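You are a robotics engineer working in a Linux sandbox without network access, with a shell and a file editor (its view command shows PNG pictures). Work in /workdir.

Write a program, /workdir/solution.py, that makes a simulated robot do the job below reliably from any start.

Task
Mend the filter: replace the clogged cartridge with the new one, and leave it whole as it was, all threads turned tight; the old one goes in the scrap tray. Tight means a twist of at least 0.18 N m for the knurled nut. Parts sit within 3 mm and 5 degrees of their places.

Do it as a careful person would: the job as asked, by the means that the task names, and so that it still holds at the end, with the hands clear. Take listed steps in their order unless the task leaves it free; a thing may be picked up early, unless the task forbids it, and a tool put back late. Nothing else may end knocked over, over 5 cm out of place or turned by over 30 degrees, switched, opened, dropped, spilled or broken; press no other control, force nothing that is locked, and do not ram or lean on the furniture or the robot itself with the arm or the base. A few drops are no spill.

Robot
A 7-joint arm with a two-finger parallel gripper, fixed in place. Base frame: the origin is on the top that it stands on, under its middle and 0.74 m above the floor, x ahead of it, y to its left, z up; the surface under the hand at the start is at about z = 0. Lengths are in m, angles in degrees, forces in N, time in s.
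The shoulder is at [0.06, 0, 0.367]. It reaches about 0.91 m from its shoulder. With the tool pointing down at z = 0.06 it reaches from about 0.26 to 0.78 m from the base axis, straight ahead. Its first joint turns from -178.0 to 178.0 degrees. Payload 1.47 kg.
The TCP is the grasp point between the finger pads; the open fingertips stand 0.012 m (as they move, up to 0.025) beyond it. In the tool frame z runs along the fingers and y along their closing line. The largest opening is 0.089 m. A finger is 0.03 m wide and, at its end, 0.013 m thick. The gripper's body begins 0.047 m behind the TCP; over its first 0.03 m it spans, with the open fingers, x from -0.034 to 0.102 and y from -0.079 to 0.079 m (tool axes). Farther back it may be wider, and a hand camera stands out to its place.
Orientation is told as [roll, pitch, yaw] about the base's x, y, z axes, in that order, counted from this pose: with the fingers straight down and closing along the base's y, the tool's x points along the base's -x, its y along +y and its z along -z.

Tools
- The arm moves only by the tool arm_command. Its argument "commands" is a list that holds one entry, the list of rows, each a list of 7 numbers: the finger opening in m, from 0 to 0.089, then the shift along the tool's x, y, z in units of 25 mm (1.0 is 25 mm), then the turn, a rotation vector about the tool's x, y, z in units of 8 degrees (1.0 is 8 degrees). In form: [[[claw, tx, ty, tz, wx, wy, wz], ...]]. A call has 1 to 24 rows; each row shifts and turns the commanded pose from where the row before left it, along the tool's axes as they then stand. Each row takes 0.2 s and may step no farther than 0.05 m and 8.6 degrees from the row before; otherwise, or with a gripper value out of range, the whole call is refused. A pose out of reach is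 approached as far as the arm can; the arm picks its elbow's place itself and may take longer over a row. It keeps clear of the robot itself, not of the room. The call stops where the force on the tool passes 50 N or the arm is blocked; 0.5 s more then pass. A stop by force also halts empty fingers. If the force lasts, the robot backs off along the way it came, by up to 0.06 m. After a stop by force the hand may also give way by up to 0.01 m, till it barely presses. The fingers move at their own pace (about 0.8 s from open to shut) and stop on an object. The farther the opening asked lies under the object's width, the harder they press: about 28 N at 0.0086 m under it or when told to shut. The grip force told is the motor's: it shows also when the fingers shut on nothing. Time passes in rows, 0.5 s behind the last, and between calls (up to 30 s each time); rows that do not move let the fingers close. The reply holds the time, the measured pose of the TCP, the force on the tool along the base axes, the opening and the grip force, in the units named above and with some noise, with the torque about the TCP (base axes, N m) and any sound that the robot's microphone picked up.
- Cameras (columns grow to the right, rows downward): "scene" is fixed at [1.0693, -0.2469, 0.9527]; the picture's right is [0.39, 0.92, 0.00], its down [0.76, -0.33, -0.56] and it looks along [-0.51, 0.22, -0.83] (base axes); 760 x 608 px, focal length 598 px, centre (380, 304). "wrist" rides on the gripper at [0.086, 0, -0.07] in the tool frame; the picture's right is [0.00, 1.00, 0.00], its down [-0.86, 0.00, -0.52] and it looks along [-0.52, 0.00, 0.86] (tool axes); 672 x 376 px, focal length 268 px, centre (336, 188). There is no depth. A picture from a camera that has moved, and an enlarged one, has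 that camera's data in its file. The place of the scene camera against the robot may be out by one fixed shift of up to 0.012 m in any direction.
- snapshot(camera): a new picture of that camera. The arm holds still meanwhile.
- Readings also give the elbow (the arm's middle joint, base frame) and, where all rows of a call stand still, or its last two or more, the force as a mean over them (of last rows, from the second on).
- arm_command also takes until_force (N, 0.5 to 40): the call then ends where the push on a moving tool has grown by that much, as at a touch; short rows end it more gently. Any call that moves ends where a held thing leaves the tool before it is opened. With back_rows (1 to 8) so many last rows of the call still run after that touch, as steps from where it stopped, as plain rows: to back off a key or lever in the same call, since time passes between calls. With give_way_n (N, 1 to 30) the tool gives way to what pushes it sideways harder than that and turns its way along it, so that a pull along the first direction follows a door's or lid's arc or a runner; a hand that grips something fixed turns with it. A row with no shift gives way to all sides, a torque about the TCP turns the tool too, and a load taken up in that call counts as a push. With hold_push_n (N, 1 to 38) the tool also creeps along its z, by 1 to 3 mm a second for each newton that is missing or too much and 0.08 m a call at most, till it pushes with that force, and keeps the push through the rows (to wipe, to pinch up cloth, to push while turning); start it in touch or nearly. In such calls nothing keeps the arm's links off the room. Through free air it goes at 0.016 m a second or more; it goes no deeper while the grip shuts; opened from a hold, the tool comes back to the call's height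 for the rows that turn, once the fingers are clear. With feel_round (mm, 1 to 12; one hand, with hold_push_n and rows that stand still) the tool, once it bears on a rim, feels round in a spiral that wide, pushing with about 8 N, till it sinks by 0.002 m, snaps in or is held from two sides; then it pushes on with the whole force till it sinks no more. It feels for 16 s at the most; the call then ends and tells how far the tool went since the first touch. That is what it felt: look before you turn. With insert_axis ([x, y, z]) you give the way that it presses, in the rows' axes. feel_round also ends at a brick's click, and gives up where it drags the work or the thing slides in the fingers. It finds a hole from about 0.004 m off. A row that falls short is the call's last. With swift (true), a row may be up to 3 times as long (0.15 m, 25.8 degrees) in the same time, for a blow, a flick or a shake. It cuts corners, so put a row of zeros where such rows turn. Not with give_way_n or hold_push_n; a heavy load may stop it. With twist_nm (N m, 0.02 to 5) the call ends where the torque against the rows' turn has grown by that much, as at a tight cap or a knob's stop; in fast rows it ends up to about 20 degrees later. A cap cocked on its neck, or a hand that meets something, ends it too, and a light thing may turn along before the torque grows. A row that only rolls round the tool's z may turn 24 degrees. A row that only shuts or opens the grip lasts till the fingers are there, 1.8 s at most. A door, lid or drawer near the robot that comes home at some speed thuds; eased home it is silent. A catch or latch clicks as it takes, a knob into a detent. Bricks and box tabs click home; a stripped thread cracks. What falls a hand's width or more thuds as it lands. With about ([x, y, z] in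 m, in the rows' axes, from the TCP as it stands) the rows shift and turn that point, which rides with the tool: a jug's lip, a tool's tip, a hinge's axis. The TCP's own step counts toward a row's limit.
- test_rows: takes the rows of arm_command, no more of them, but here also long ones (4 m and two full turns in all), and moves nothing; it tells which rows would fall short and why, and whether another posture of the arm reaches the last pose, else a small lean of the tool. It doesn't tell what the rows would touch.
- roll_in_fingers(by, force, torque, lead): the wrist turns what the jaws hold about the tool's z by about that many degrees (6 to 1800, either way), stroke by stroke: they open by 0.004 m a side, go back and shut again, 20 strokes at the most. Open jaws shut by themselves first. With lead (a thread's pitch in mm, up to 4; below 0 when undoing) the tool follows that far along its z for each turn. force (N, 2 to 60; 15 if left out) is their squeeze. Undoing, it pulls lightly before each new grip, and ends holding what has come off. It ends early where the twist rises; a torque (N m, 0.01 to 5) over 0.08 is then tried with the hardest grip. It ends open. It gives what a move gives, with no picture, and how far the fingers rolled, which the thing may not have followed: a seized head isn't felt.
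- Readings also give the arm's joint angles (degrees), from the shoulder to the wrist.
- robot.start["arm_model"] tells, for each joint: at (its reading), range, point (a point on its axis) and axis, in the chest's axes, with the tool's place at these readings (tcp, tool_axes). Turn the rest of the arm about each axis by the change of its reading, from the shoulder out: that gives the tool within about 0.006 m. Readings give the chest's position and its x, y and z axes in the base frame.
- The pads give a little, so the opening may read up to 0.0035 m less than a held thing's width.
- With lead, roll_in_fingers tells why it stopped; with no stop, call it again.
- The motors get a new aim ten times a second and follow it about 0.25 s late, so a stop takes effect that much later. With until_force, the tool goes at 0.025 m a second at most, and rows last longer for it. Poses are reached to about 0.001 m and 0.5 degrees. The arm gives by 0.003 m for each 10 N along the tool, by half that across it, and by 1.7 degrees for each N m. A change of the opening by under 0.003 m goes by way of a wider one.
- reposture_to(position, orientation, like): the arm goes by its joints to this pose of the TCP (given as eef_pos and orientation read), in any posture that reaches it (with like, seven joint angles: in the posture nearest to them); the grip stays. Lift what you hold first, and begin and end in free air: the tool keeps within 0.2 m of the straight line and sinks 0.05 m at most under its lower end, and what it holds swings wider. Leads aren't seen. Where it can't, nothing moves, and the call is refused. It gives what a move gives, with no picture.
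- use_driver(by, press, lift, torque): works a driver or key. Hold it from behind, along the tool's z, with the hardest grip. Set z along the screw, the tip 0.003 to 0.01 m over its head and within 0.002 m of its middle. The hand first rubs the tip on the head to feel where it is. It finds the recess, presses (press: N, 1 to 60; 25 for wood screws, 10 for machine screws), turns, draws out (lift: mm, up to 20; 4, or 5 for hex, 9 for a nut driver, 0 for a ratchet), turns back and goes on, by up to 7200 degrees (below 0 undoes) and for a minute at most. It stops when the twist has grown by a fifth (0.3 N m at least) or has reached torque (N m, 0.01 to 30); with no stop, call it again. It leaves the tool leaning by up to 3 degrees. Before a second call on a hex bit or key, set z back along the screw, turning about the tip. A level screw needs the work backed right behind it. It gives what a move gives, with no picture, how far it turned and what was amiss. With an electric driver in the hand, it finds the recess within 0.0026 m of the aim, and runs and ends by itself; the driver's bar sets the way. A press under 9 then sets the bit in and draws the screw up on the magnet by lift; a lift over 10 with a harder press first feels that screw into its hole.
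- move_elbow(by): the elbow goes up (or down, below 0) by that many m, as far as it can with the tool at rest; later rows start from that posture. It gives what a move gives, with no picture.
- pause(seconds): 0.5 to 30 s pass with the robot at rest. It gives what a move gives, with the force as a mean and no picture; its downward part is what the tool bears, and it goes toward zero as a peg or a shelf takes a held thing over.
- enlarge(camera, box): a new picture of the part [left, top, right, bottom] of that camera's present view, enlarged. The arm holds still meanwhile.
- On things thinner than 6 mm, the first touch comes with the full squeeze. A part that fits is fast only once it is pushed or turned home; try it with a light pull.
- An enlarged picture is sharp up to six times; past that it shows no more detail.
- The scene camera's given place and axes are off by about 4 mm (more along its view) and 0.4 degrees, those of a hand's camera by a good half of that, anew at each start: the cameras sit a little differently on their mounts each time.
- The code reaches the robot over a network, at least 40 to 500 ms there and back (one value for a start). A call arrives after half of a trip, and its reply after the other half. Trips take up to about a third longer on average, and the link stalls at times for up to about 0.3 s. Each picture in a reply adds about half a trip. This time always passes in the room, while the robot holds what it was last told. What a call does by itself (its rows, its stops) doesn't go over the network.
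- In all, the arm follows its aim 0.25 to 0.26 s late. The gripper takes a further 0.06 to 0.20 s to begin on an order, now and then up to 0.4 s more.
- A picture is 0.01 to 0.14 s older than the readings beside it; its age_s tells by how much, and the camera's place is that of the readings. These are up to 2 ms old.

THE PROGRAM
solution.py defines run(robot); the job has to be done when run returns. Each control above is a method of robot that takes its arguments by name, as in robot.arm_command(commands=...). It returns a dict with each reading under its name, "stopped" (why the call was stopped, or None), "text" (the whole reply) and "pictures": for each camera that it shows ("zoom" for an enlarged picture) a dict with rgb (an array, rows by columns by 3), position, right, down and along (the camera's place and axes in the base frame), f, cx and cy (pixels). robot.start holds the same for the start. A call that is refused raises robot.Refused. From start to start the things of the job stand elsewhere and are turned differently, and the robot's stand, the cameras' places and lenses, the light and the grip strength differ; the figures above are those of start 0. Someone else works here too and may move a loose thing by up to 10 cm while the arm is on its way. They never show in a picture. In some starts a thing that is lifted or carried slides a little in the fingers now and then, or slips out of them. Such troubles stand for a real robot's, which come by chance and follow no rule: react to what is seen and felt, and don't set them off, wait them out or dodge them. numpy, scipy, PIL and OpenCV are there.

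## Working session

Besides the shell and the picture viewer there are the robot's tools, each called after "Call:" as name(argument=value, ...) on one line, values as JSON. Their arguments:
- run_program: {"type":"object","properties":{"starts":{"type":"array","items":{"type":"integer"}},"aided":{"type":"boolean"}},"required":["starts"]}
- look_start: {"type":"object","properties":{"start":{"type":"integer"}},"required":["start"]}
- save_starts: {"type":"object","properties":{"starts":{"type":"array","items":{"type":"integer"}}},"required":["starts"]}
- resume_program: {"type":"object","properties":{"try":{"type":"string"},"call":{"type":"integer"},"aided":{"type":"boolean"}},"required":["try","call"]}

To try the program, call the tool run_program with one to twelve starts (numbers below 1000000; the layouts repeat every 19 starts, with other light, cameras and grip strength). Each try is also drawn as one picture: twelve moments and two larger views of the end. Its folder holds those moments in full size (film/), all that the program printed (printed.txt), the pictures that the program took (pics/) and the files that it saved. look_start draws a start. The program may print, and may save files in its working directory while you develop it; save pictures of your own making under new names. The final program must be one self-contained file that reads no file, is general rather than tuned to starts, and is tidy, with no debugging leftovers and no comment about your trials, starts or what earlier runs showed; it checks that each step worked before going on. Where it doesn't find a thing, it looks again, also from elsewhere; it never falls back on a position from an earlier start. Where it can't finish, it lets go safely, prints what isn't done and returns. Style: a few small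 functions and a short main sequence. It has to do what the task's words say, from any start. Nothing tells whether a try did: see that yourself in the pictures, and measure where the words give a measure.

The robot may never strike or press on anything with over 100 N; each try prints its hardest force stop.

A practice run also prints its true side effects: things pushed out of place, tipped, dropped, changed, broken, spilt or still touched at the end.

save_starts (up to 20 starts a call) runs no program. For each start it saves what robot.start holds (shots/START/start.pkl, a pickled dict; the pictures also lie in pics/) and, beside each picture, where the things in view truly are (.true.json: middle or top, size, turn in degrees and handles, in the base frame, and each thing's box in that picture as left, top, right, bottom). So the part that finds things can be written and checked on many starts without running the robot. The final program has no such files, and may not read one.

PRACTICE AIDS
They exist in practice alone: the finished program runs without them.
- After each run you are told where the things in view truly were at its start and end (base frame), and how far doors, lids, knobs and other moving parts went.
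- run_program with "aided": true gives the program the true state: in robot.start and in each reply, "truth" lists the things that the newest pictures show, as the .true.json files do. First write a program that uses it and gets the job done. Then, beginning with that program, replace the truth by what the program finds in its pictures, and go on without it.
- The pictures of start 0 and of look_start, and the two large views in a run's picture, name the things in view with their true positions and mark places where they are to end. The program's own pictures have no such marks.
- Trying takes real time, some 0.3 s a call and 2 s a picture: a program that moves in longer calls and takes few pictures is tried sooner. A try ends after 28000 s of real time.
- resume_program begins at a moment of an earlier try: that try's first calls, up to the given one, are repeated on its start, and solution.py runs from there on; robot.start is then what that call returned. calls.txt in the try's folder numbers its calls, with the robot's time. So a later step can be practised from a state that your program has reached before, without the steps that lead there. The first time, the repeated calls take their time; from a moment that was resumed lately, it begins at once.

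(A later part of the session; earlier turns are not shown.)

```bash
cd /workdir && wc -l dev/src.py && sed -n 1,420p dev/src.py
```

```text
989 dev/src.py
"""Swap the cartridge of the bench filter: nuts off, hood off, old one out, new one in, hood on, nuts tight.

Lengths are in m, angles in degrees. A part's pose is the middle of its top face and its axes: z leads
out of the top, and the fingers close along y.
"""
from collections import namedtuple
from functools import partial
from itertools import chain, product
from types import SimpleNamespace

import cv2
import numpy as np
from scipy.optimize import least_squares
from scipy.spatial import ConvexHull
from scipy.spatial.transform import Rotation

Pose = namedtuple('Pose', 'p R')
Solid = namedtuple('Solid', 'points tangents normals')
Part = namedtuple('Part', 'name colour contrast solids rests height radius size width grip')
Bench = namedtuple('Bench', 'housing views bare tall')

UP = np.array([0.0, 0.0, 1.0])
DOWN = np.diag([-1.0, 1.0, -1.0])
SHOULDER = np.array([0.06, 0.0])
WIDE_OPEN = 0.089
WRIST_BACK = 0.22
WRIST_REACH = (0.215, 0.697)
HAND = np.array([(x, y, -0.047) for x in (-0.034, 0, 0.034) for y in (-0.079, -0.04, 0, 0.04, 0.079)]
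                + [(x, y, -0.047) for x in (0.07, 0.102) for y in (-0.025, 0, 0.025)]
                + [(x, y, z) for x in (-0.045, 0.045) for y in (-0.05, 0, 0.05) for z in (-0.1, -0.15, -0.2, -0.25)])
TURNS = np.arange(-110, 111, 10)
LEANS = np.arange(-180, 180, 5)
CELL = 0.003
GRID = np.stack(np.meshgrid(*[np.arange(-0.96, 0.96, CELL)] * 2), -1)

TRAY_SIZE = (0.125, 0.16)
FILTER_RADIUS = 0.095
STUD_OFFSET = 0.064
STUD_TIP = 0.145
SPIGOT_TIP = 0.042
CARTRIDGE_SEAT = 0.1
HOOD_SEAT = 0.125
NUT_SEAT = 0.141
THREAD_LENGTH = 0.006
PITCH = 0.001
TIGHT = 0.3
TRIES = 10
import dbg  #dbg


class Failure(Exception):
    """A step did not work."""


# ---------------------------------------------------------------- geometry

def about(axis, angle):
    return turned(np.multiply.outer(angle, np.eye(3)['xyz'.index(axis)]))


def turned(vector):
    return Rotation.from_rotvec(vector.reshape(-1, 3), degrees=True).as_matrix().reshape(*vector.shape, 3)


def turn_vector(R):
    return Rotation.from_matrix(R).as_rotvec(degrees=True)


def wrap(angle, period=360):
    return (angle + period / 2) % period - period / 2


def heading(v):
    return np.degrees(np.arctan2(v[..., 1], v[..., 0]))


def distance(a, b):
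    return np.linalg.norm(a[..., :2] - b[..., :2], axis=-1)


def at_height(xy, z):
    return np.concatenate([xy[..., :2], np.full_like(xy[..., :1], z)], -1)


def raised(pose, by):
    return Pose(pose.p + by * UP, pose.R)


def compose(a, b):
    return Pose(a.p + a.R @ b.p, a.R @ b.R)


def inverse(pose):
    return Pose(-pose.p @ pose.R, pose.R.T)


def facing(xy, z, turn=0):
    """An upright pose; at turn 0 the wrist is in the middle of its range, with the camera outward."""
    return Pose(at_height(xy, z), about('z', heading(xy[..., :2] - SHOULDER) + 180 + turn))


def turn_of(pose):
    return wrap(heading(pose.R[..., 1]) - heading(pose.p[..., :2] - SHOULDER) + 90)


def tilt_of(pose):
    return np.degrees(np.arccos(np.clip(pose.R[2, 2], -1, 1)))


# ---------------------------------------------------------------- the parts

def ring(radius, count):
    return radius * about('z', np.linspace(0, 360, count, endpoint=False))[..., 0]


def prism(corners, top, bottom, covered=None):
    """The edges of an upright prism; an edge on the covered level shows only from the side of its normal."""
    rim = np.concatenate([np.linspace(a, b, 1 + int(distance(a, b) / 0.0024), endpoint=False)
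                          for a, b in zip(corners, np.roll(corners, -1, 0))])
    points = np.r_[at_height(rim, top), at_height(rim, bottom)]
    tangents = np.tile(at_height(np.roll(rim, -1, 0) - np.roll(rim, 1, 0), 0), (2, 1))
    return Solid(points, tangents, np.cross(tangents, UP) * (points[:, 2:] == covered))


def disc(radius, top, bottom, covered=None):
    return prism(ring(radius, int(radius / 0.0003)), top, bottom, covered)


def rests(levels, yaws, radius, step, rolls):
    """The ways a part comes to rest: upright with its top on these levels, or on its side."""
    lying = [about('z', yaw) @ about('y', 90) @ about('z', roll) for yaw in range(0, 360, step) for roll in rolls]
    return [(level, about('z', yaws)) for level in levels] + [(radius, lying)]


NUT = Part('nut', 'brass', 0.045, [disc(0.0136, -0.0005, -0.01), disc(0.0078, -0.01, -0.0157)],
           rests((0.014, 0.022, 0.144, 0.155), [0], 0.014, 30, [0]),
           height=0.016, radius=0.014, size=0.035, width=0.028, grip=-0.004)
NEW = Part('new cartridge', 'dark', 0.5, [disc(0.0249, 0, -0.008, -0.008), disc(0.0249, -0.062, -0.07, -0.062)],
           rests((0.072, 0.104), [0], 0.026, 12, [0]),
           height=0.07, radius=0.025, size=0.07, width=0.05, grip=-0.011)
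OLD = NEW._replace(name='clogged cartridge')
BAR = np.array([(1, 1), (-1, 1), (-1, -1), (1, -1)]) * (0.0139, 0.078)
HOOD = Part('hood', 'dark', 0.5, [disc(0.0384, 0, -0.0087), prism(BAR, 0, -0.008), disc(0.013, 0.0235, 0)],
            rests((0.095, 0.125, 0.153), range(0, 180, 8), 0.038, 10, (-25, 0, 25)),
            height=0.095, radius=0.038, size=0.1, width=0.026, grip=0.013)


def studs_of(housing):
    """Where the tops of the two nuts belong."""
    return [at_height(housing.p + side * STUD_OFFSET * housing.R[:, 1], NUT_SEAT) for side in (1, -1)]


def cartridge_seat(housing):
    """Where the cartridge belongs, turned so that the fingers pass between the studs."""
    return facing(housing.p, CARTRIDGE_SEAT, wrap(turn_of(housing) + 90, 180))


def middle_of(part, pose):
    return pose.p - part.height / 2 * pose.R[:, 2]


def depth_of(part, R):
    """How far the part reaches below the middle of its top face in this attitude."""
    return part.height * np.maximum(0, R[..., 2, 2]) + part.radius * np.hypot(R[..., 0, 2], R[..., 1, 2])


def is_on_bench(part, pose):
    return pose.p[2] - depth_of(part, pose.R) < 0.015


def squared(part, pose, within):
    """The pose made exactly upright, lying or upside down if it is so within this angle, and not under the bench."""
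    excess, axis = wrap(tilt_of(pose), 90), about('z', heading(pose.R[:, 2]))[:, 1]
    R = turned(-excess * axis) @ pose.R if abs(excess) < within else pose.R
    top = middle_of(part, pose) + part.height / 2 * R[:, 2]
    return Pose(at_height(top, max(top[2], depth_of(part, R))), R)


def grasp_of(part, pose, lean=0):
    """The tool's pose that holds the part, leaning about the closing line, with the fingertips off the ground."""
    R = pose.R @ about('y', lean) @ DOWN
    pad = pose.p + (part.grip + 0.007 * abs(np.sin(np.radians(lean))))[..., None] * pose.R[..., 2]
    lowest = pose.p[2] - depth_of(part, pose.R) + 0.002 + 0.008 * abs(R[..., 2, 2]) + 0.015 * abs(R[..., 2, 0])
    pad[..., 2] = np.maximum(pad[..., 2], lowest)
    return Pose(pad - 0.016 * R[..., 2], R)


# ---------------------------------------------------------------- pictures

class View:
    """One picture: its camera and its colour channels, which are NaN where the hand is in the way."""

    def __init__(self, picture, white=None, mount=np.zeros(6)):
        rgb = picture['rgb'].astype('f4')
        self.rgb = picture['rgb']  #dbg
        if white is None:
            middle = rgb[:len(rgb) * 2 // 3, rgb.shape[1] // 3:-rgb.shape[1] // 3]
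            white = np.median(middle[middle.sum(2) >= np.percentile(middle.sum(2), 65)], 0)
        r, g, b = (rgb / white / 3).transpose(2, 0, 1).copy()
        total = r + g + b + 0.05
        self.white = white
        self.colour = dict(dark=-np.log(3 * np.max([r, g, b], 0) + 0.05), brass=np.clip((g - b) / total, 0, 0.1),
                           red=(r - 2 * g + b) / total, blue=(b - r) / total)
        self.f = picture['f']
        self.centre = np.array([picture['cx'], picture['cy']]) - 0.5
        axes = np.array([picture['right'], picture['down'], picture['along']]).T
        self.told = Pose(np.array(picture['position']), turned(turn_vector(axes)))
        self.remount(mount)

    def remount(self, mount):
        self.p, self.R = compose(self.told, Pose(mount[:3], turned(mount[3:])))
        return self

    def project(self, points):
        d = (points - self.p) @ self.R
        return self.centre + self.f * d[..., :2] / np.maximum(d[..., 2:], 1e-4)

    def scale(self, point):
        return self.f / np.linalg.norm(point - self.p)

    def hide(self, points):
        for image in self.colour.values():
            cv2.fillConvexPoly(image, cv2.convexHull(np.clip(self.project(points), -3e4, 3e4).astype('i4')), np.nan)

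    def plan(self, image, z):
        """The image as seen from above on the level z."""
        return sample(image.astype('f4'), self.project(at_height(GRID, z)))

    def surfaces(self):
        """Which pixels show plain bench top, and which show something low: floor, tray, hose or nut."""
        dark, brass, red, blue = (blurred(image, 1) for image in self.colour.values())
        tinted = (brass > 0.025) | (red > 0.06) | (blue > 0.12)
        return ~tinted & (dark < 0.9) & (np.hypot(*np.gradient(dark)) < 0.035), tinted


def sample(image, uv):
    return cv2.remap(image, uv.astype('f4'), None, cv2.INTER_LINEAR, borderValue=np.nan)


def blurred(image, pixels):
    return cv2.GaussianBlur(image, (0, 0), max(0.7, pixels))


def outline(view, part, pose):
    """The points that bound the part in the view, in its own axes, and the outward direction in the picture."""
    def pixels(points):
        return view.project(pose.p + points @ pose.R.T)

    points, tangents, normals = (np.concatenate(field) for field in zip(*part.solids))
    along = pixels(points + 0.01 * tangents) - pixels(points)
    across = along[:, ::-1] * [-1, 1] / np.linalg.norm(along, axis=1)[:, None]
    hulls = [ConvexHull(pixels(solid.points)).equations for solid in part.solids]
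    probes = pixels(points) + np.multiply.outer([-1, 1], across) * 0.0001 * view.scale(pose.p)
    behind, ahead = np.any([(probes @ hull[:, :2].T + hull[:, 2]).max(2) < 0 for hull in hulls], 0)
    keep = (behind != ahead) & ((((view.p - pose.p) @ pose.R - points) * normals).sum(1) >= 0)
    return points[keep], np.where(behind[:, None], across, -across)[keep]


def standing_out(view, part, spots, R):
    """By how much most of the part's outline stands out, if it is at each of the spots in the attitude R."""
    middle = spots.mean(0)
    points, outward = outline(view, part, Pose(middle, R))
    some = np.linspace(0, len(points) - 1, 32).astype(int)
    uv, step = view.project(spots[:, None] + points[some] @ R.T), outward[some] * 0.004 * view.scale(middle)
    image = view.colour[part.colour]
    return np.sort(np.nan_to_num(sample(image, uv - step) - sample(image, uv + step)), 1)[:, 5:19].mean(1)


def search(views, part, spots, ways):
    """The poses in which the part seems to rest on these spots in one of these ways, the likeliest first."""
    def best_two(scores):
        return np.sort(np.nan_to_num(scores), 0)[-2:].mean(0)

    found, probes = [], ring(0.7 * part.radius, 5)
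    tiles = np.floor(spots / 0.15) @ [1, 100] * (np.ptp(spots, axis=0).max() > 0.15)
    for tile, (z, attitudes) in product(np.unique(tiles), ways):
        tops = at_height(spots[tiles == tile], z)
        shades = [sample(view.colour[part.colour], view.project(tops[:, None] + probes)) for view in views]
        tops = tops[best_two(np.fmax.reduce(shades, 2)) > part.contrast]
        for R in attitudes if len(tops) else []:
            scores = best_two([standing_out(view, part, tops, R) for view in views])
            found += [(scores[i], Pose(tops[i], R)) for i in np.flatnonzero(scores > 0.4 * part.contrast)]
    found.sort(key=lambda hit: -hit[0])
    dbg.hits(found)  #dbg
    return [pose for _, pose in found]


def distinct(poses, same, count):
    kept = []
    for pose in poses:
        if len(kept) < count and not any(same(pose, other) for other in kept):
            kept.append(pose)
    return kept


def edges(view, part, pose, reach):
    """The outline's points that have an edge within reach, its pixel and direction, and how many were in view."""
    points, across = outline(view, part, pose)
    uv, reach = view.project(pose.p + points @ pose.R.T), max(2, reach * view.scale(pose.p))
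    steps = np.linspace(-reach, reach, 41)
    shades = sample(blurred(view.colour[part.colour], reach / 12), uv[:, None] + across[:, None] * steps[:, None])
    fall = np.nan_to_num(-np.gradient(shades, axis=1))
    k = fall[:, 1:-1].argmax(1) + 1
    a, b, c = (fall[np.arange(len(k)), k + d] for d in (-1, 0, 1))
    shift = steps[k] + (steps[1] - steps[0]) * 0.5 * (a - c) / np.minimum(a - 2 * b + c, -1e-9)
    sharp = (b > a) & (b > c) & (b > 0.2 * np.percentile(b, 75))
    shown = max(np.isfinite(shades[:, 20]).sum(), 0.6 * len(points))
    return points[sharp], (uv + across * shift[:, None])[sharp], across[sharp], shown


def fit(views, part, guess, spread):
    """Move the part's outline onto the pictures' edges; gives the share of the outline that fits, and the pose.

    spread is how far the pose may stray from the guess: three shifts and three turns in the part's axes.
    """
    def placed(x):
        return compose(guess, Pose(x[:3], turned(x[3:])))

    def miss(x):
        p, R = placed(x)
        return np.concatenate([((view.project(p + points @ R.T) - goal) * across).sum(1) / view.scale(p)
                               for view, (points, goal, across, _) in zip(views, found)])

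    x, spread = np.zeros(6), np.maximum(spread, 1e-6)
    for reach in (0.007, 0.005, 0.003, 0.002, 0.0012):
        found = [edges(view, part, placed(x), reach) for view in views]
        x = least_squares(lambda x: np.r_[np.arcsinh(miss(x) * 3 / reach), x / spread], x,
                          x_scale=spread, ftol=1e-4).x
    return np.sum(abs(miss(x)) < 0.0006) / sum(shown for *_, shown in found), placed(x)


def best_fit(views, part, guesses, spread):
    share, pose = max((fit(views, part, guess, spread) for guess in guesses), key=lambda found: found[0])
    dbg.fit(views, part, guesses[0], pose, share)  #dbg
    return share, pose


def is_clogged(view, pose):
    """Whether the cartridge's pleats are brown."""
    points = pose.p + disc(0.023, -0.025, -0.045).points @ pose.R.T
    nearest = points[np.argsort(np.linalg.norm(points - view.p, axis=1))[:40]]
    dbg.log('  pleats', np.nanmedian(sample(view.colour['blue'], view.project(nearest)[None])))  #dbg
    return np.nanmedian(sample(view.colour['blue'], view.project(nearest)[None])) < -0.15


def shows_collar(view, pose):
    """Whether the nut's upper face bears the collar, which belongs underneath."""
    rings = np.stack([ring(radius, 36) for radius in np.linspace(0.0065, 0.012, 12)], 1)
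    shades = sample(view.colour['dark'], view.project(pose.p + rings @ pose.R.T))
    dbg.log('  collar', np.nanpercentile(np.ptp(shades, axis=1), 60))  #dbg
    return np.nanpercentile(np.ptp(shades, axis=1), 60) > 0.35


def recognise(views, part, guess):
    """The part's pose in close views of the place where it is thought to be, or None."""
    spread = [0.008, 0.008, 0.008, 10, 10, 10]
    share, pose = best_fit(views, part, [guess], spread)
    if share < 0.85:
        ways = [way for way in part.rests if abs(way[0] - guess.p[2]) < 0.045]
        starts = distinct(search(views, part, GRID[distance(GRID, guess.p) < 0.02], ways),
                          lambda a, b: np.array_equal(a.R, b.R) and a.p[2] == b.p[2], 7)
        share, pose = best_fit(views, part, [guess, *starts], spread)
    if share < 0.55 or ('cartridge' in part.name and any(is_clogged(view, pose) for view in views) != (part is OLD)):
        return None
    if part is NUT and tilt_of(pose) < 25 and all(shows_collar(view, pose) for view in views):
        pose = best_fit(views, part, [Pose(pose.p - 0.0105 * UP, DOWN)], [0.003, 0.003, 0.003, 0, 0, 0])[1]
    return squared(part, pose, 10)


# ---------------------------------------------------------------- the arm

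def polar(tool):
    """The tool's pose as azimuth, radius, height, tilt and turn of the wrist."""
    azimuth = heading(tool.p[:2] - SHOULDER)
    R = about('z', -azimuth - 180) @ tool.R @ DOWN
    tilt = np.degrees(np.cross(UP, R[:, 2]) / np.sinc(np.arccos(min(1, R[2, 2])) / np.pi))
    return np.array([azimuth, distance(tool.p, SHOULDER), tool.p[2], *tilt, heading((turned(-tilt) @ R)[:, 0])])


def from_polar(c):
    round_base = about('z', c[0])
    return Pose(at_height(SHOULDER, c[2]) + round_base[:, 0] * c[1],
                round_base @ about('z', 180) @ turned(c[3:6]) @ about('z', c[6]) @ DOWN)


class Arm:
    """The robot's moves, grip and hand camera; held is the part in the fingers, hold its pose in the tool's axes."""

    def __init__(self, robot):
        self.robot = robot
        self.read(robot.start)
        self.claw, self.held, self.hold = WIDE_OPEN, None, None
        self.white, self.mount = None, np.zeros(6)
        self.camera = View(robot.start['pictures']['wrist'])
        self.eye = compose(inverse(self.pose), self.camera.told)

    def read(self, reply):
        roll, pitch, yaw = reply['orientation']
        self.pose = Pose(np.array(reply['eef_pos']), about('z', yaw) @ about('y', pitch) @ about('x', roll) @ DOWN)
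        self.gap, self.wrist = reply['finger_gap'], reply['joint angles'][6]
        return reply['stopped'] or ''

    def send(self, steps, **options):
        """Run rows; tells why they were stopped, if they were."""
        stopped = self.read(self.robot.arm_command(commands=[[[self.claw, *step] for step in steps]], **options))
        if self.held and (self.gap < self.held.width / 2 or 'left the tool' in stopped):
            part, self.held = self.held, None
            raise Failure(f'the {part.name} slipped out of the fingers')
        return stopped

    def steps_to(self, goal, stride):
        """Rows that lead round the base to the goal and keep the wrist within its range."""
        a, b = polar(self.pose), polar(goal)
        a[6] = wrap(a[6] + self.wrist) - self.wrist
        if abs(wrap(b[6] - a[6])) < 20:
            b[6] = a[6] + wrap(b[6] - a[6])
        d = b - a
        length = np.linalg.norm([np.radians(d[0]) * max(a[1], b[1]), d[1], d[2]])
        angle = abs(d[0]) + abs(d[6]) + np.linalg.norm(d[3:6])
        poses = [from_polar(c) for c in np.linspace(a, b, 2 + int(max(length / stride, angle / 8.4)))]
```

```bash
cd /workdir && sed -n 420,760p dev/src.py
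```

```text
        poses = [from_polar(c) for c in np.linspace(a, b, 2 + int(max(length / stride, angle / 8.4)))]
        steps = [compose(inverse(before), after) for before, after in zip(poses, poses[1:])]
        return [[*(p / 0.025).tolist(), *(turn_vector(R) / 8).tolist()] for p, R in steps] + [[0] * 6] * 2

    def move(self, goal, stride, **options):
        """Go to the goal; tells whether something stopped the tool on the way."""
        for _ in range(3):
            steps = self.steps_to(goal, stride)
            if any(self.send(steps[i:i + 24], **options) for i in range(0, len(steps), 24)):
                return True
            if np.linalg.norm(self.pose.p - goal.p) < 0.005:
                return False
            dbg.log('short', goal.p, self.pose.p)  #dbg
        raise Failure('the arm does not get to its goal')

    def glide(self, goal, stride, **options):
        if self.move(goal, stride, **options):
            dbg.log('MET', goal.p, self.pose.p, options)  #dbg
            raise Failure('the hand met something on its way')

    def settle(self, goal):
        for _ in range(4):
            p, R = compose(inverse(self.pose), goal)
            if np.linalg.norm(p) < 0.0005 and np.linalg.norm(turn_vector(R)) < 0.4:
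                break
            self.lower(compose(self.pose, Pose(0.8 * p, turned(0.8 * turn_vector(R)))), 8)

    def safe_height(self):
        return 0.17 + (self.held.height + np.linalg.norm(self.hold.p) if self.held else 0.03)

    def rise(self):
        if self.pose.p[2] < self.safe_height() - 0.003:
            self.glide(Pose(at_height(self.pose.p, self.safe_height()), self.pose.R), 0.015)

    def travel(self, goal):
        """Go over everything on the bench to above the goal."""
        self.rise()
        self.glide(Pose(at_height(goal.p, max(goal.p[2], self.safe_height())), goal.R), 0.015 if self.held else 0.035)

    def circle(self, centre, z, turns):
        """Stop at each of these turns of the wrist, as nearly above the centre as the arm reaches."""
        out = centre[:2] - SHOULDER
        centre = SHOULDER + out * np.clip(np.linalg.norm(out), 0.27, 0.65) / np.linalg.norm(out)
        for turn in sorted(turns, reverse=bool(self.wrist < 0)):
            p, R = facing(centre, z, turn)
            self.travel(Pose(p, R @ DOWN))
            yield turn

    def lower(self, goal, force=6):
        self.glide(goal, 0.005, until_force=force)

    def touch_down(self, goal, force=4):
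        """Sink slowly till something bears the tool; tells how far above the goal that is."""
        self.move(raised(goal, -0.005), 0.0015, until_force=force)
        return self.pose.p[2] - goal.p[2]

    def open(self, width):
        self.claw, self.held = min(width, WIDE_OPEN), None
        self.send([[0] * 6])

    def withdraw(self):
        """Take the hand up and open it wide."""
        self.open(max(self.claw, self.gap + 0.01))
        self.rise()
        self.open(WIDE_OPEN)

    def grip(self, part):
        self.claw = 0.0
        self.send([[0] * 6])
        if abs(self.gap - part.width) > 0.004:
            dbg.log('BADGRIP', part.name, self.gap)  #dbg
            raise Failure(f'the fingers did not get the {part.name}')
        self.held = part

    def roll(self, by, **options):
        """Roll the nut between the fingers along its thread; tells how far, and whether its twist ended that."""
        reply = self.robot.roll_in_fingers(by=float(np.clip(by, -1800, 1800)), force=60,
                                           lead=float(np.sign(by) * PITCH * 1000), **options)
        stopped = self.read(reply)
        self.held = NUT if abs(self.gap - NUT.width) < 0.004 else None
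        self.claw = 0.0 if self.held else NUT.width + 0.013
        return reply['fingers rolled'], 'torque' in stopped

    def look(self, point=None, size=None):
        """A picture of the hand camera, enlarged round the point if one is given, with the fingers masked."""
        if point is None:
            picture = self.robot.snapshot(camera='wrist')['pictures']['wrist']
        else:
            self.camera.p, self.camera.R = compose(self.pose, self.eye)
            half, frame = size * self.camera.scale(point), self.camera.colour['dark'].shape[::-1]
            middle = np.clip(self.camera.project(point), 0, frame)
            box = np.clip([middle - half, middle + half], 0, frame)
            picture = self.robot.enlarge(camera='wrist', box=box.ravel().tolist())['pictures']['zoom']
        view = View(picture, self.white, self.mount)
        inner, tip = self.gap / 2, np.interp(self.gap, [0.04, WIDE_OPEN], [0.027, 0.015])
        for side in (-1, 1):
            finger = [(x, side * y, z) for x in (-0.018, 0.018)
                      for y, z in ((inner, tip), (inner + 0.017, tip), (inner, -0.02), (0.083, -0.045))]
            view.hide(self.pose.p + finger @ self.pose.R.T)
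        return view

    def look_past(self):
        """A whole picture of the hand camera, with the held part masked too."""
        view = self.look()
        if self.held:
            p, R = compose(self.pose, self.hold)
            solids = [*self.held.solids, disc(self.held.radius + 0.005, 0.005, -self.held.height - 0.008)]
            view.hide(p + 1.1 * np.concatenate([solid.points for solid in solids]) @ R.T)
        return view


# ---------------------------------------------------------------- the bench

def cell_of(xy):
    i = np.clip(np.rint((xy[..., :2] - GRID[0, 0]) / CELL).astype(int), 0, len(GRID) - 1)
    return i[..., 1], i[..., 0]


def clear_of(mask):
    """How far each cell lies outside the mask; negative inside it."""
    outside, inside = (cv2.distanceTransform(cells.astype('u1'), cv2.DIST_L2, 5) for cells in (~mask, mask))
    return (outside - inside) * CELL


def patches_of(mask, shrink, grow):
    return clear_of(clear_of(mask) < -shrink) <= grow


def lookouts(centre):
    """The centre, then places round it from which to look again."""
    radial = facing(centre, 0).R[:2, :2]
    return [centre[:2] + radial @ shift for shift in ((0, 0), (0.18, 0), (-0.18, 0), (0, 0.1), (0, -0.1))]


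def look_round(arm, centre):
    return [arm.look_past() for _ in arm.circle(centre, max(0.36, arm.safe_height() + 0.11), (-85, 0, 85))]


def survey(arm, housing, centre):
    """Look round from above the centre: the pictures, the bare bench top, and what may be tall."""
    views, bare, low = look_round(arm, centre), False, False
    for view in views:
        plain, tinted = (view.plan(mask, 0) > 0.9 for mask in view.surfaces())
        patches = cv2.connectedComponents(plain.astype('u1'), connectivity=4)[1]
        bare = bare | patches_of(plain & np.isin(patches, patches[distance(GRID, centre) < 0.12]), 0.02, 0.02)
        low = low | patches_of(tinted, 0.004, 0.016)
    off_axis = distance(GRID, housing.p)
    studs = np.min([distance(GRID, stud) for stud in studs_of(housing)], 0) < 0.015
    return Bench(housing, views, bare, np.where(off_axis < FILTER_RADIUS, studs | (off_axis < 0.04), ~(bare | low)))


def best_way(bench, part, tools, merit):
    """The index of the tool's pose within reach that best combines its merit with room for the hand."""
    tips = [(x, side * (part.width / 2 + 0.022), 0.02) for x in (-0.015, 0.015) for side in (-1, 1)]
    points = tools.p[..., None, :] + np.r_[HAND, tips] @ tools.R.swapaxes(-1, -2)
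    tall, low = (np.where(points[..., 2] < level, clear_of(mask)[cell_of(points)], 1).min(-1)
                 for mask, level in ((bench.tall, 0.2), (~bench.bare, 0.045)))
    wrist, turn = distance(tools.p - WRIST_BACK * tools.R[..., 2], SHOULDER), abs(turn_of(tools))
    score = (merit + np.minimum(tall, 0.04) + 4 * np.minimum(tall, 0.008) + 0.5 * np.minimum(low, 0.02)
             - 10 * abs(wrist - np.clip(wrist, *WRIST_REACH)) - 5e-5 * turn - 0.02 * np.maximum(turn - 130, 0))
    best = np.unravel_index(score.argmax(), score.shape)
    dbg.way(bench, part, points[best], cell_of, tall[best], low[best], wrist[best], turn[best])  #dbg
    return best


def find_tray(views):
    """The middle of the red tray, or None."""
    red = (np.fmax.reduce([view.plan(view.colour['red'], 0.02) for view in views]) > 0.15).astype('u1')
    for border in cv2.findContours(cv2.morphologyEx(red, cv2.MORPH_OPEN, np.ones((3, 3))),
                                   cv2.RETR_EXTERNAL, cv2.CHAIN_APPROX_NONE)[0]:
        middle, size, _ = cv2.minAreaRect(border)
        dbg.log('  tray?', GRID[0, 0] + CELL * np.array(middle), np.sort(size) * CELL)  #dbg
        if abs(np.sort(size) * CELL - TRAY_SIZE).max() < 0.03:
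            return GRID[0, 0] + CELL * np.array(middle)


# ---------------------------------------------------------------- finding things

def nut_pair(views):
    """The pose of the hood between two nuts that stand as far apart as the studs, or None."""
    hits = search(views, NUT, GRID[distance(GRID, SHOULDER) < 0.78], [(NUT_SEAT - 0.002, [np.eye(3)])])
    nuts = [pose.p for pose in distinct(hits, lambda a, b: distance(a.p, b.p) < 0.022, 6)]
    for i, a in enumerate(nuts):
        for b in nuts[:i]:
            if abs(distance(a, b) - 2 * STUD_OFFSET) < 0.012:
                return Pose(at_height((a + b) / 2, HOOD_SEAT), about('z', heading(a - b) + 90))


def calibrate(arm, rough):
    """Measure the nuts from several sides: gives the hood's pose, or None, and corrects the hand camera's mount."""
    def housing(x):
        return compose(rough, Pose(at_height(x, 0), about('z', x[2])))

    def miss(x):
        studs = studs_of(housing(x))
        return np.concatenate([(view.remount(x[3:]).project(studs[k]) - uv) / view.scale(studs[k])
                               for view, k, uv in sights])

    sights = []
    for _ in chain(arm.circle(rough.p, 0.36, (-90, 0, 90)), arm.circle(rough.p, 0.2, (-100, -45, 45, 100))):
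        for k, stud in enumerate(studs_of(rough)):
            view = arm.look(stud, 0.024)
            share, nut = best_fit([view], NUT, [Pose(stud, np.eye(3))], [0.006, 0.006, 0, 0, 0, 0])
            if share > 0.55:
                sights.append((view, k, view.project(nut.p)))
    if len(sights) < 10:
        return None
    spread = np.array([0.01, 0.01, 5, 0.003, 0.003, 0.003, 0.25, 0.25, 0.25])
    x = least_squares(lambda x: np.r_[np.arcsinh(miss(x) / 0.0003), x / spread], np.zeros(9), x_scale=spread).x
    dbg.log('calib', housing(x).p, heading(housing(x).R[:, 1]), 'mount', x[3:6] * 1000, x[6:], 'rms', miss(x).std() * 1000, len(sights))  #dbg
    if np.median(abs(miss(x))) > 0.0005:
        return None
    arm.mount = x[3:]
    return facing(housing(x).p, HOOD_SEAT, wrap(turn_of(housing(x)), 180))


def guesses(arm, housing, part):
    """Poses in which the part seems to rest on the bench or the filter, as seen from one lookout after another."""
    step = 1 if part is NUT else 2
    for centre in lookouts(housing.p):
        bench = survey(arm, housing, centre)
        where = (clear_of(bench.bare) < 0.09) & (distance(GRID, housing.p) < 0.45) & (distance(GRID, SHOULDER) < 0.85)
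        hits = [pose for pose in search(bench.views, part, GRID[::step, ::step][where[::step, ::step]], part.rests)
                if is_on_bench(part, pose) or distance(pose.p, housing.p) < FILTER_RADIUS]
        yield from distinct(hits, lambda a, b: distance(middle_of(part, a), middle_of(part, b)) < 0.6 * part.size, 4)


def find(arm, housing, part, last, twin):
    """Where the part is now, looking first where it was last; twin is the pose of its like, if there is one."""
    arm.withdraw()
    for guess in chain([last] if last else [], guesses(arm, housing, part)):
        dbg.guess(part, guess)  #dbg
        if not twin or np.linalg.norm(guess.p - twin.p) > 0.025:
            middle = middle_of(part, guess)
            pose = recognise([arm.look(middle, part.size) for _ in arm.circle(middle, 0.25, (-60, 60))], part, guess)
            if pose:
                dbg.log('found', part.name, middle_of(part, pose), 'tilt', tilt_of(pose), 'yaw', heading(pose.R[:, 1]) - 90)  #dbg
                dbg.truth('   truth', part.name, arm)  #dbg
                half_turned = last and pose.R[:, 1] @ last.R[:, 1] < 0
                return Pose(pose.p, pose.R @ about('z', 180)) if half_turned else pose
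    raise Failure(f'the {part.name} is not to be seen')


# ---------------------------------------------------------------- picking up and putting down

def plan_grasp(bench, part, pose):
    """The part's pose, turned about its axis to the closing line that suits the hand, and the tool's lean."""
    if part is not HOOD and not is_on_bench(part, pose) and tilt_of(pose) < 15:
        return Pose(pose.p, cartridge_seat(bench.housing).R), 0
    spins = np.arange(0, 360, 180 if part is HOOD else 5)[:, None]
    attitudes = pose.R @ about('z', spins)
    tools = grasp_of(part, Pose(pose.p, attitudes), LEANS)
    pitch = np.degrees(np.arctan2(tools.R[..., 2, 0], -tools.R[..., 2, 2]))
    merit = (-0.002 * abs(LEANS) - 0.1 * np.maximum(abs(LEANS - 15), 45) - 0.3 * np.maximum(abs(pitch - 15), 45)
             - 3 * abs(tools.R[..., 2, 1]) - 0.001 * spins * (part is HOOD))
    itself = (distance(GRID, middle_of(part, pose)) < 0.9 * part.size) & (distance(GRID, bench.housing.p) > FILTER_RADIUS)
    i, k = best_way(bench._replace(bare=bench.bare | itself, tall=bench.tall & ~itself), part, tools, merit)
    return Pose(pose.p, attitudes[i, 0]), LEANS[k]


def pick(arm, bench, part, pose):
    """Come down on the part, see that it is still there, grip it and lift it clear."""
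    pose, lean = plan_grasp(bench, part, pose)
    dbg.log('pick', part.name, 'lean', lean, 'turn', turn_of(pose))  #dbg
    hover = raised(grasp_of(part, pose, lean), 0.06)
    arm.travel(hover)
    arm.lower(hover)
    upward = abs(pose.R[2])
    share, pose = best_fit([arm.look(middle_of(part, pose), part.size)], part, [pose],
                           np.r_[0.005 * (1.1 - upward), 3 * upward])
    if share < 0.45:
        raise Failure(f'the {part.name} is no longer where it was seen')
    grasp = grasp_of(part, pose, lean)
    arm.open(part.width + 0.022)
    arm.lower(raised(grasp, 0.03))
    arm.settle(raised(grasp, 0.03))
    arm.lower(grasp)
    arm.settle(grasp)
    arm.hold = compose(inverse(grasp), pose)
    arm.grip(part)
    if arm.move(raised(arm.pose, 0.035), 0.004, until_force=15):
        arm.open(part.width + 0.022)
        raise Failure(f'the {part.name} does not come free')
    arm.rise()


def lean_of(hold):
    """How far the fingers lean from the axis of the held part."""
    return np.degrees(np.arctan2(hold.R[0, 2], -hold.R[2, 2]))


def best_place(arm, bench, spots, merit, tilts):
    """The pose in which to put the held part on one of the spots, at one of the tilts."""
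    part = arm.held
    R = facing(spots[:, None, None], 0, TURNS[:, None]).R @ about('y', tilts)
    p = at_height(spots[:, None, None] + part.height * R[..., :2, 2], 0) + depth_of(part, R)[..., None] * UP
    best = best_way(bench, part, compose(Pose(p, R), inverse(arm.hold)), merit[:, None, None] - 0.002 * abs(tilts))
    return Pose(p[best], R[best])


def place_on_bench(arm, bench):
    """A bare place near by; a part that is held upside down is first stood on its edge."""
    need, lean = arm.held.radius + 0.02, lean_of(arm.hold)
    bare, radius = clear_of(~bench.bare), distance(GRID, SHOULDER)
    fitting = (bare > need) & (radius > 0.28) & (radius < 0.66) & (distance(GRID, bench.housing.p) > FILTER_RADIUS + need)
    spots = GRID[::4, ::4][fitting[::4, ::4]]
    merit = 0.3 * np.minimum(bare[cell_of(spots)], 0.09) - 0.07 * distance(spots, arm.pose.p)
    tilt = 0 if abs(lean - 15) < 70 else -90 * np.sign(lean)
    return best_place(arm, bench, spots, merit, np.array([tilt])) if len(spots) else None


def place_in_tray(arm, bench):
    tray = find_tray(bench.views)
    if tray is not None:
        spots = GRID[distance(GRID, tray) < 0.02]
        return best_place(arm, bench, spots, -0.3 * distance(spots, tray), np.arange(0, 35, 5))


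def is_free(view, surface, point, radius):
    """Whether all that the view shows round the point is the wanted surface."""
    shown = np.isfinite(view.plan(blurred(view.colour['dark'], 2), 0)) & (distance(GRID, point) < radius)
    dbg.log('landing', shown.sum(), np.sum(view.plan(surface(view), 0)[shown] < 0.5))  #dbg
    return np.sum(view.plan(surface(view), 0)[shown] < 0.5) <= 0.15 * shown.sum()


def set_down(choose, surface, arm, bench):
    """Carry the held part to the place that choose finds, see that it is still free, and leave it there."""
    part = arm.held
    for centre in lookouts(bench.housing.p):
        pose = choose(arm, bench)
        if pose:
            tool = compose(pose, inverse(arm.hold))
            dbg.log('place', part.name, pose.p, 'tilt', tilt_of(pose), 'turn', turn_of(pose))  #dbg
            arm.travel(tool)
            if (is_free(arm.look_past(), surface, middle_of(part, pose), part.radius + 0.017)
                    and not arm.move(raised(tool, 0.025), 0.005, until_force=4) and arm.touch_down(tool) < 0.02):
                dbg.log('set down', part.name, arm.pose.p[2] - tool.p[2])  #dbg
                arm.open(part.width + 0.022)
                return squared(part, pose, 45)
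            dbg.event('LANDING', part.name, arm.pose.p[2] - tool.p[2])  #dbg
        bench = survey(arm, bench.housing, centre)
```

```bash
cd /workdir && sed -n 760,1200p dev/src.py; cat dev/build.py; cat dev/ed.py
```

```text
        bench = survey(arm, bench.housing, centre)
    raise Failure(f'no place was found for the {part.name}')


park = partial(set_down, place_on_bench, lambda view: view.surfaces()[0])
scrap = partial(set_down, place_in_tray, lambda view: view.colour['red'] > 0.08)


def aim_at(arm, seat):
    """Measure how the held part sits in the fingers; gives the tool's pose that brings it to the seat."""
    part, guess = arm.held, compose(arm.pose, arm.hold)
    view = arm.look(guess.p - 0.2 * part.height * UP, 0.7 * part.size)
    share, pose = best_fit([view], part, [raised(guess, -slide) for slide in (0, 0.005, 0.01)],
                           [0.003, 0.001, 0.004, 0.5, 2, 1 * (part is HOOD)])
    dbg.log('hold', part.name, compose(inverse(arm.pose), pose).p * 1000, turn_vector(compose(inverse(arm.pose), pose).R @ DOWN), share)  #dbg
    dbg.truth('   in hand', part.name, arm)  #dbg
    if share > 0.4:
        arm.hold = compose(inverse(arm.pose), pose)
    return compose(seat, inverse(arm.hold))


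def insert(seat, depth, arm, _bench):
    """Lower the held part to its seat, over a stud or spigot that it meets at this depth above it."""
    part = arm.held
    arm.travel(compose(seat, inverse(arm.hold)))
    goal = aim_at(arm, seat)
    for _ in range(4):
        arm.lower(raised(goal, depth + 0.008))
        goal = aim_at(arm, seat)
        arm.settle(raised(goal, depth + 0.004))
        left = arm.touch_down(goal, 5)
        dbg.log('touch', part.name, left * 1000, (arm.pose.p - goal.p)[:2] * 1000)  #dbg
        if left > depth - 0.005:
            arm.send([[0] * 6] * 5, hold_push_n=5, feel_round=4, insert_axis=(-UP @ arm.pose.R).tolist())
            left = arm.pose.p[2] - goal.p[2]
            dbg.log('feel', part.name, left * 1000, (arm.pose.p - goal.p)[:2] * 1000)  #dbg
        if 0.003 < left < depth - 0.003:
            left = arm.touch_down(Pose(at_height(arm.pose.p, goal.p[2]), arm.pose.R), 10)
            dbg.log('push', part.name, left * 1000, (arm.pose.p - goal.p)[:2] * 1000)  #dbg
        if left < 0.004:
            arm.open(part.width + 0.016)
            return seat
        dbg.event('INSERT', part.name, left)  #dbg
        arm.glide(Pose(at_height(arm.pose.p, goal.p[2] + depth + 0.008), arm.pose.R), 0.004)
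    raise Failure(f'the {part.name} does not go to its seat')


# ---------------------------------------------------------------- the nuts

def over_nut(arm, stud, turn):
    """Put the open fingers round the nut on this stud; tells how far the nut stands above its seat."""
    seat = facing(stud, NUT_SEAT, turn)
    hover = raised(grasp_of(NUT, seat), 0.047)
    arm.open(NUT.width + 0.025)
    arm.travel(hover)
    share, nut = best_fit([arm.look(stud, 0.028)], NUT, [seat, raised(seat, THREAD_LENGTH)], [1e-4, 1e-4, 0.005, 0, 0, 0])
    dbg.log('height', (nut.p - stud) * 1000, share)  #dbg
    if share < 0.4:
        raise Failure('there is no nut on the stud')
    grasp = raised(grasp_of(NUT, seat), max(nut.p[2] - NUT_SEAT, 0))
    arm.hold = compose(inverse(grasp_of(NUT, seat)), seat)
    arm.open(NUT.width + 0.013)
    arm.lower(grasp)
    arm.settle(grasp)
    return nut.p[2] - NUT_SEAT


def unscrew(arm, stud):
    """Turn the nut off its stud and lift it clear."""
    for _ in range(TRIES):
        left = max(THREAD_LENGTH - over_nut(arm, stud, -70), 0)
        arm.roll(-360 * (left / PITCH + 1))
        dbg.nut('undo', arm, stud)  #dbg
        if arm.held and not arm.move(raised(arm.pose, 0.02), 0.004, until_force=10):
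            return arm.rise()
    raise Failure('the nut does not come off')


def run_down(arm, stud):
    """Screw the nut to a quarter turn above the hood, counting the turns and checking the count by eye."""
    left = THREAD_LENGTH
    for _ in range(TRIES):
        seen = over_nut(arm, stud, 70)
        left = left if abs(seen - left) < PITCH else seen
        rolled, stiff = arm.roll(max(360 * left / PITCH - 90, 6), torque=TIGHT)
        dbg.nut('down', arm, stud)  #dbg
        left -= PITCH * rolled / 360
        if left < (PITCH if stiff else 0.3 * PITCH):
            return
    raise Failure('the nut does not go down its thread')


# ---------------------------------------------------------------- bringing a part to its place

def take(arm, bench, part, pose):
    """Get the part into the fingers: a nut on a stud is unscrewed, anything else is picked up."""
    for stud in studs_of(bench.housing):
        if part is NUT and distance(pose.p, stud) < 0.004 and abs(pose.p[2] - stud[2]) < 0.011:
            return unscrew(arm, stud)
    pick(arm, bench, part, pose)


def bring(job, part, pose, leave, arrived, twin=None):
    """Find the part, take it and leave it, till it is seen to have arrived; gives its pose there.

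    A part that could only be taken at a slant, or that would not go to its place, is first stood on the bench.
    """
    arm = job.arm
    for _ in range(TRIES):
        stuck = arm.held
        if not stuck:
            pose = find(arm, job.housing, part, pose, twin)
            if arrived(pose):
                return pose
        try:
            bench = survey(arm, job.housing, pose.p)
            if not stuck:
                take(arm, bench, part, pose)
            pose = park(arm, bench) if stuck or abs(lean_of(arm.hold) - 10) > 18 else leave(arm, bench)
        except Failure as trouble:
            dbg.event('RETRY', trouble, arm.pose.p); dbg.trace()  #dbg
            print(f'Trying again: {trouble}.')
    raise Failure(f'the {part.name} does not get to its place')


def put_aside(job, part, pose, twin=None):
    def arrived(pose):
        return is_on_bench(part, pose) and distance(middle_of(part, pose), job.housing.p) > FILTER_RADIUS + part.radius

    return bring(job, part, pose, park, arrived, twin)


def put_in(job, part, pose, seat, meets, twin=None):
    """Bring the part to its seat; it meets the stud or spigot when its top is at the given height."""
    def arrived(pose):
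        return np.linalg.norm(pose.p - seat.p) < 0.003 and tilt_of(pose) < 5

    return bring(job, part, pose, partial(insert, seat, meets - seat.p[2]), arrived, twin)


# ---------------------------------------------------------------- the steps

def find_the_filter(job):
    arm = job.arm
    scene = View(arm.robot.start['pictures']['scene'])
    rough = nut_pair([scene])
    in_view = scene.p - scene.R[:, 2] * scene.p[2] / scene.R[2, 2]
    for centre in [*([rough.p] if rough else []), *lookouts(in_view)]:
        arm.white = None
        views = look_round(arm, centre)
        arm.white, rough = views[0].white, nut_pair(views)
        job.housing = rough and calibrate(arm, rough)
        if job.housing:
            return
    raise Failure('the filter with its two nuts is not to be seen')


def take_the_nuts_off(job):
    job.nuts = [facing(stud, NUT_SEAT) for stud in studs_of(job.housing)]
    for k in (0, 1):
        job.nuts[k] = put_aside(job, NUT, job.nuts[k], twin=job.nuts[1 - k])


def take_the_hood_off(job):
    job.hood = put_aside(job, HOOD, job.housing)


def scrap_the_clogged_cartridge(job):
    def arrived(pose):
        tray = find_tray(look_round(job.arm, pose.p)) if is_on_bench(OLD, pose) else None
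        return tray is not None and distance(middle_of(OLD, pose), tray) < 0.06

    bring(job, OLD, cartridge_seat(job.housing), scrap, arrived)


def put_the_new_cartridge_in(job):
    put_in(job, NEW, None, cartridge_seat(job.housing), SPIGOT_TIP + NEW.height)


def put_the_hood_on(job):
    put_in(job, HOOD, job.hood, job.housing, STUD_TIP + 0.008)


def put_the_nuts_on(job):
    for k, stud in enumerate(studs_of(job.housing)):
        start = facing(stud, NUT_SEAT + THREAD_LENGTH)
        job.nuts[k] = put_in(job, NUT, job.nuts[k], start, STUD_TIP + NUT.height, twin=job.nuts[1 - k])
        run_down(job.arm, stud)


def tighten_the_nuts(job):
    """Turn the nuts by turns, so that the hood stays level, till each has borne the twist three times."""
    stops = [0, 0]
    for _ in range(2 * TRIES):
        for k, stud in enumerate(studs_of(job.housing)):
            seated = over_nut(job.arm, stud, 70) < 1.5 * PITCH
            stops[k] += job.arm.roll(45, torque=TIGHT)[1] and seated
            dbg.nut('alt%d' % k, job.arm, stud)  #dbg
        if min(stops) >= 3:
            return
    raise Failure('the nuts do not get tight')


def clear_the_hand(job):
    """Leave whatever is held on the bench, and take the hand away."""
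    arm = job.arm
    try:
        if arm.held:
            park(arm, survey(arm, job.housing, job.housing.p))
        arm.withdraw()
        arm.glide(Pose(at_height(arm.pose.p, max(arm.pose.p[2], 0.28)), arm.pose.R), 0.02)
    except (Failure, arm.robot.Refused) as trouble:
        print(f'The hand could not be cleared: {trouble}.')


def run(robot):
    robot = dbg.wrap(robot)  #dbg
    job = SimpleNamespace(arm=Arm(robot))
    to_do = [find_the_filter, take_the_nuts_off, take_the_hood_off, scrap_the_clogged_cartridge,
             put_the_new_cartridge_in, put_the_hood_on, put_the_nuts_on, tighten_the_nuts]
    try:
        while to_do:
            dbg.log('=====', to_do[0].__name__)  #dbg
            to_do[0](job)
            to_do.pop(0)
        print('The filter is mended.')
    except (Failure, robot.Refused) as trouble:
        dbg.trace()  #dbg
        print(f'Stopped: {trouble}. Not done:', ', '.join(step.__name__.replace('_', ' ') for step in to_do))
    clear_the_hand(job)
import sys,re
src=open('/workdir/dev/src.py').read()
if sys.argv[1]=='dbg': out=src.replace('import dbg  #dbg\n',open('/workdir/dev/dbg.py').read())
else: out=''.join(l for l in src.splitlines(True) if not l.rstrip().endswith('#dbg'))
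if len(sys.argv)>2: out+='\n\n'+open(sys.argv[2]).read()
open('/workdir/solution.py','w').write(out); compile(out,'s','exec'); print(len(out.splitlines()),'lines')
s=open('/workdir/dev/src.py').read()
def rep(a,b):
    global s
    assert s.count(a)==1,(s.count(a),a)
    s=s.replace(a,b)
def between(a,b,new):
    global s
    i=s.index(a); j=s.index(b,i); s=s[:i]+new+s[j:]
def save(): open('/workdir/dev/src.py','w').write(s)
```

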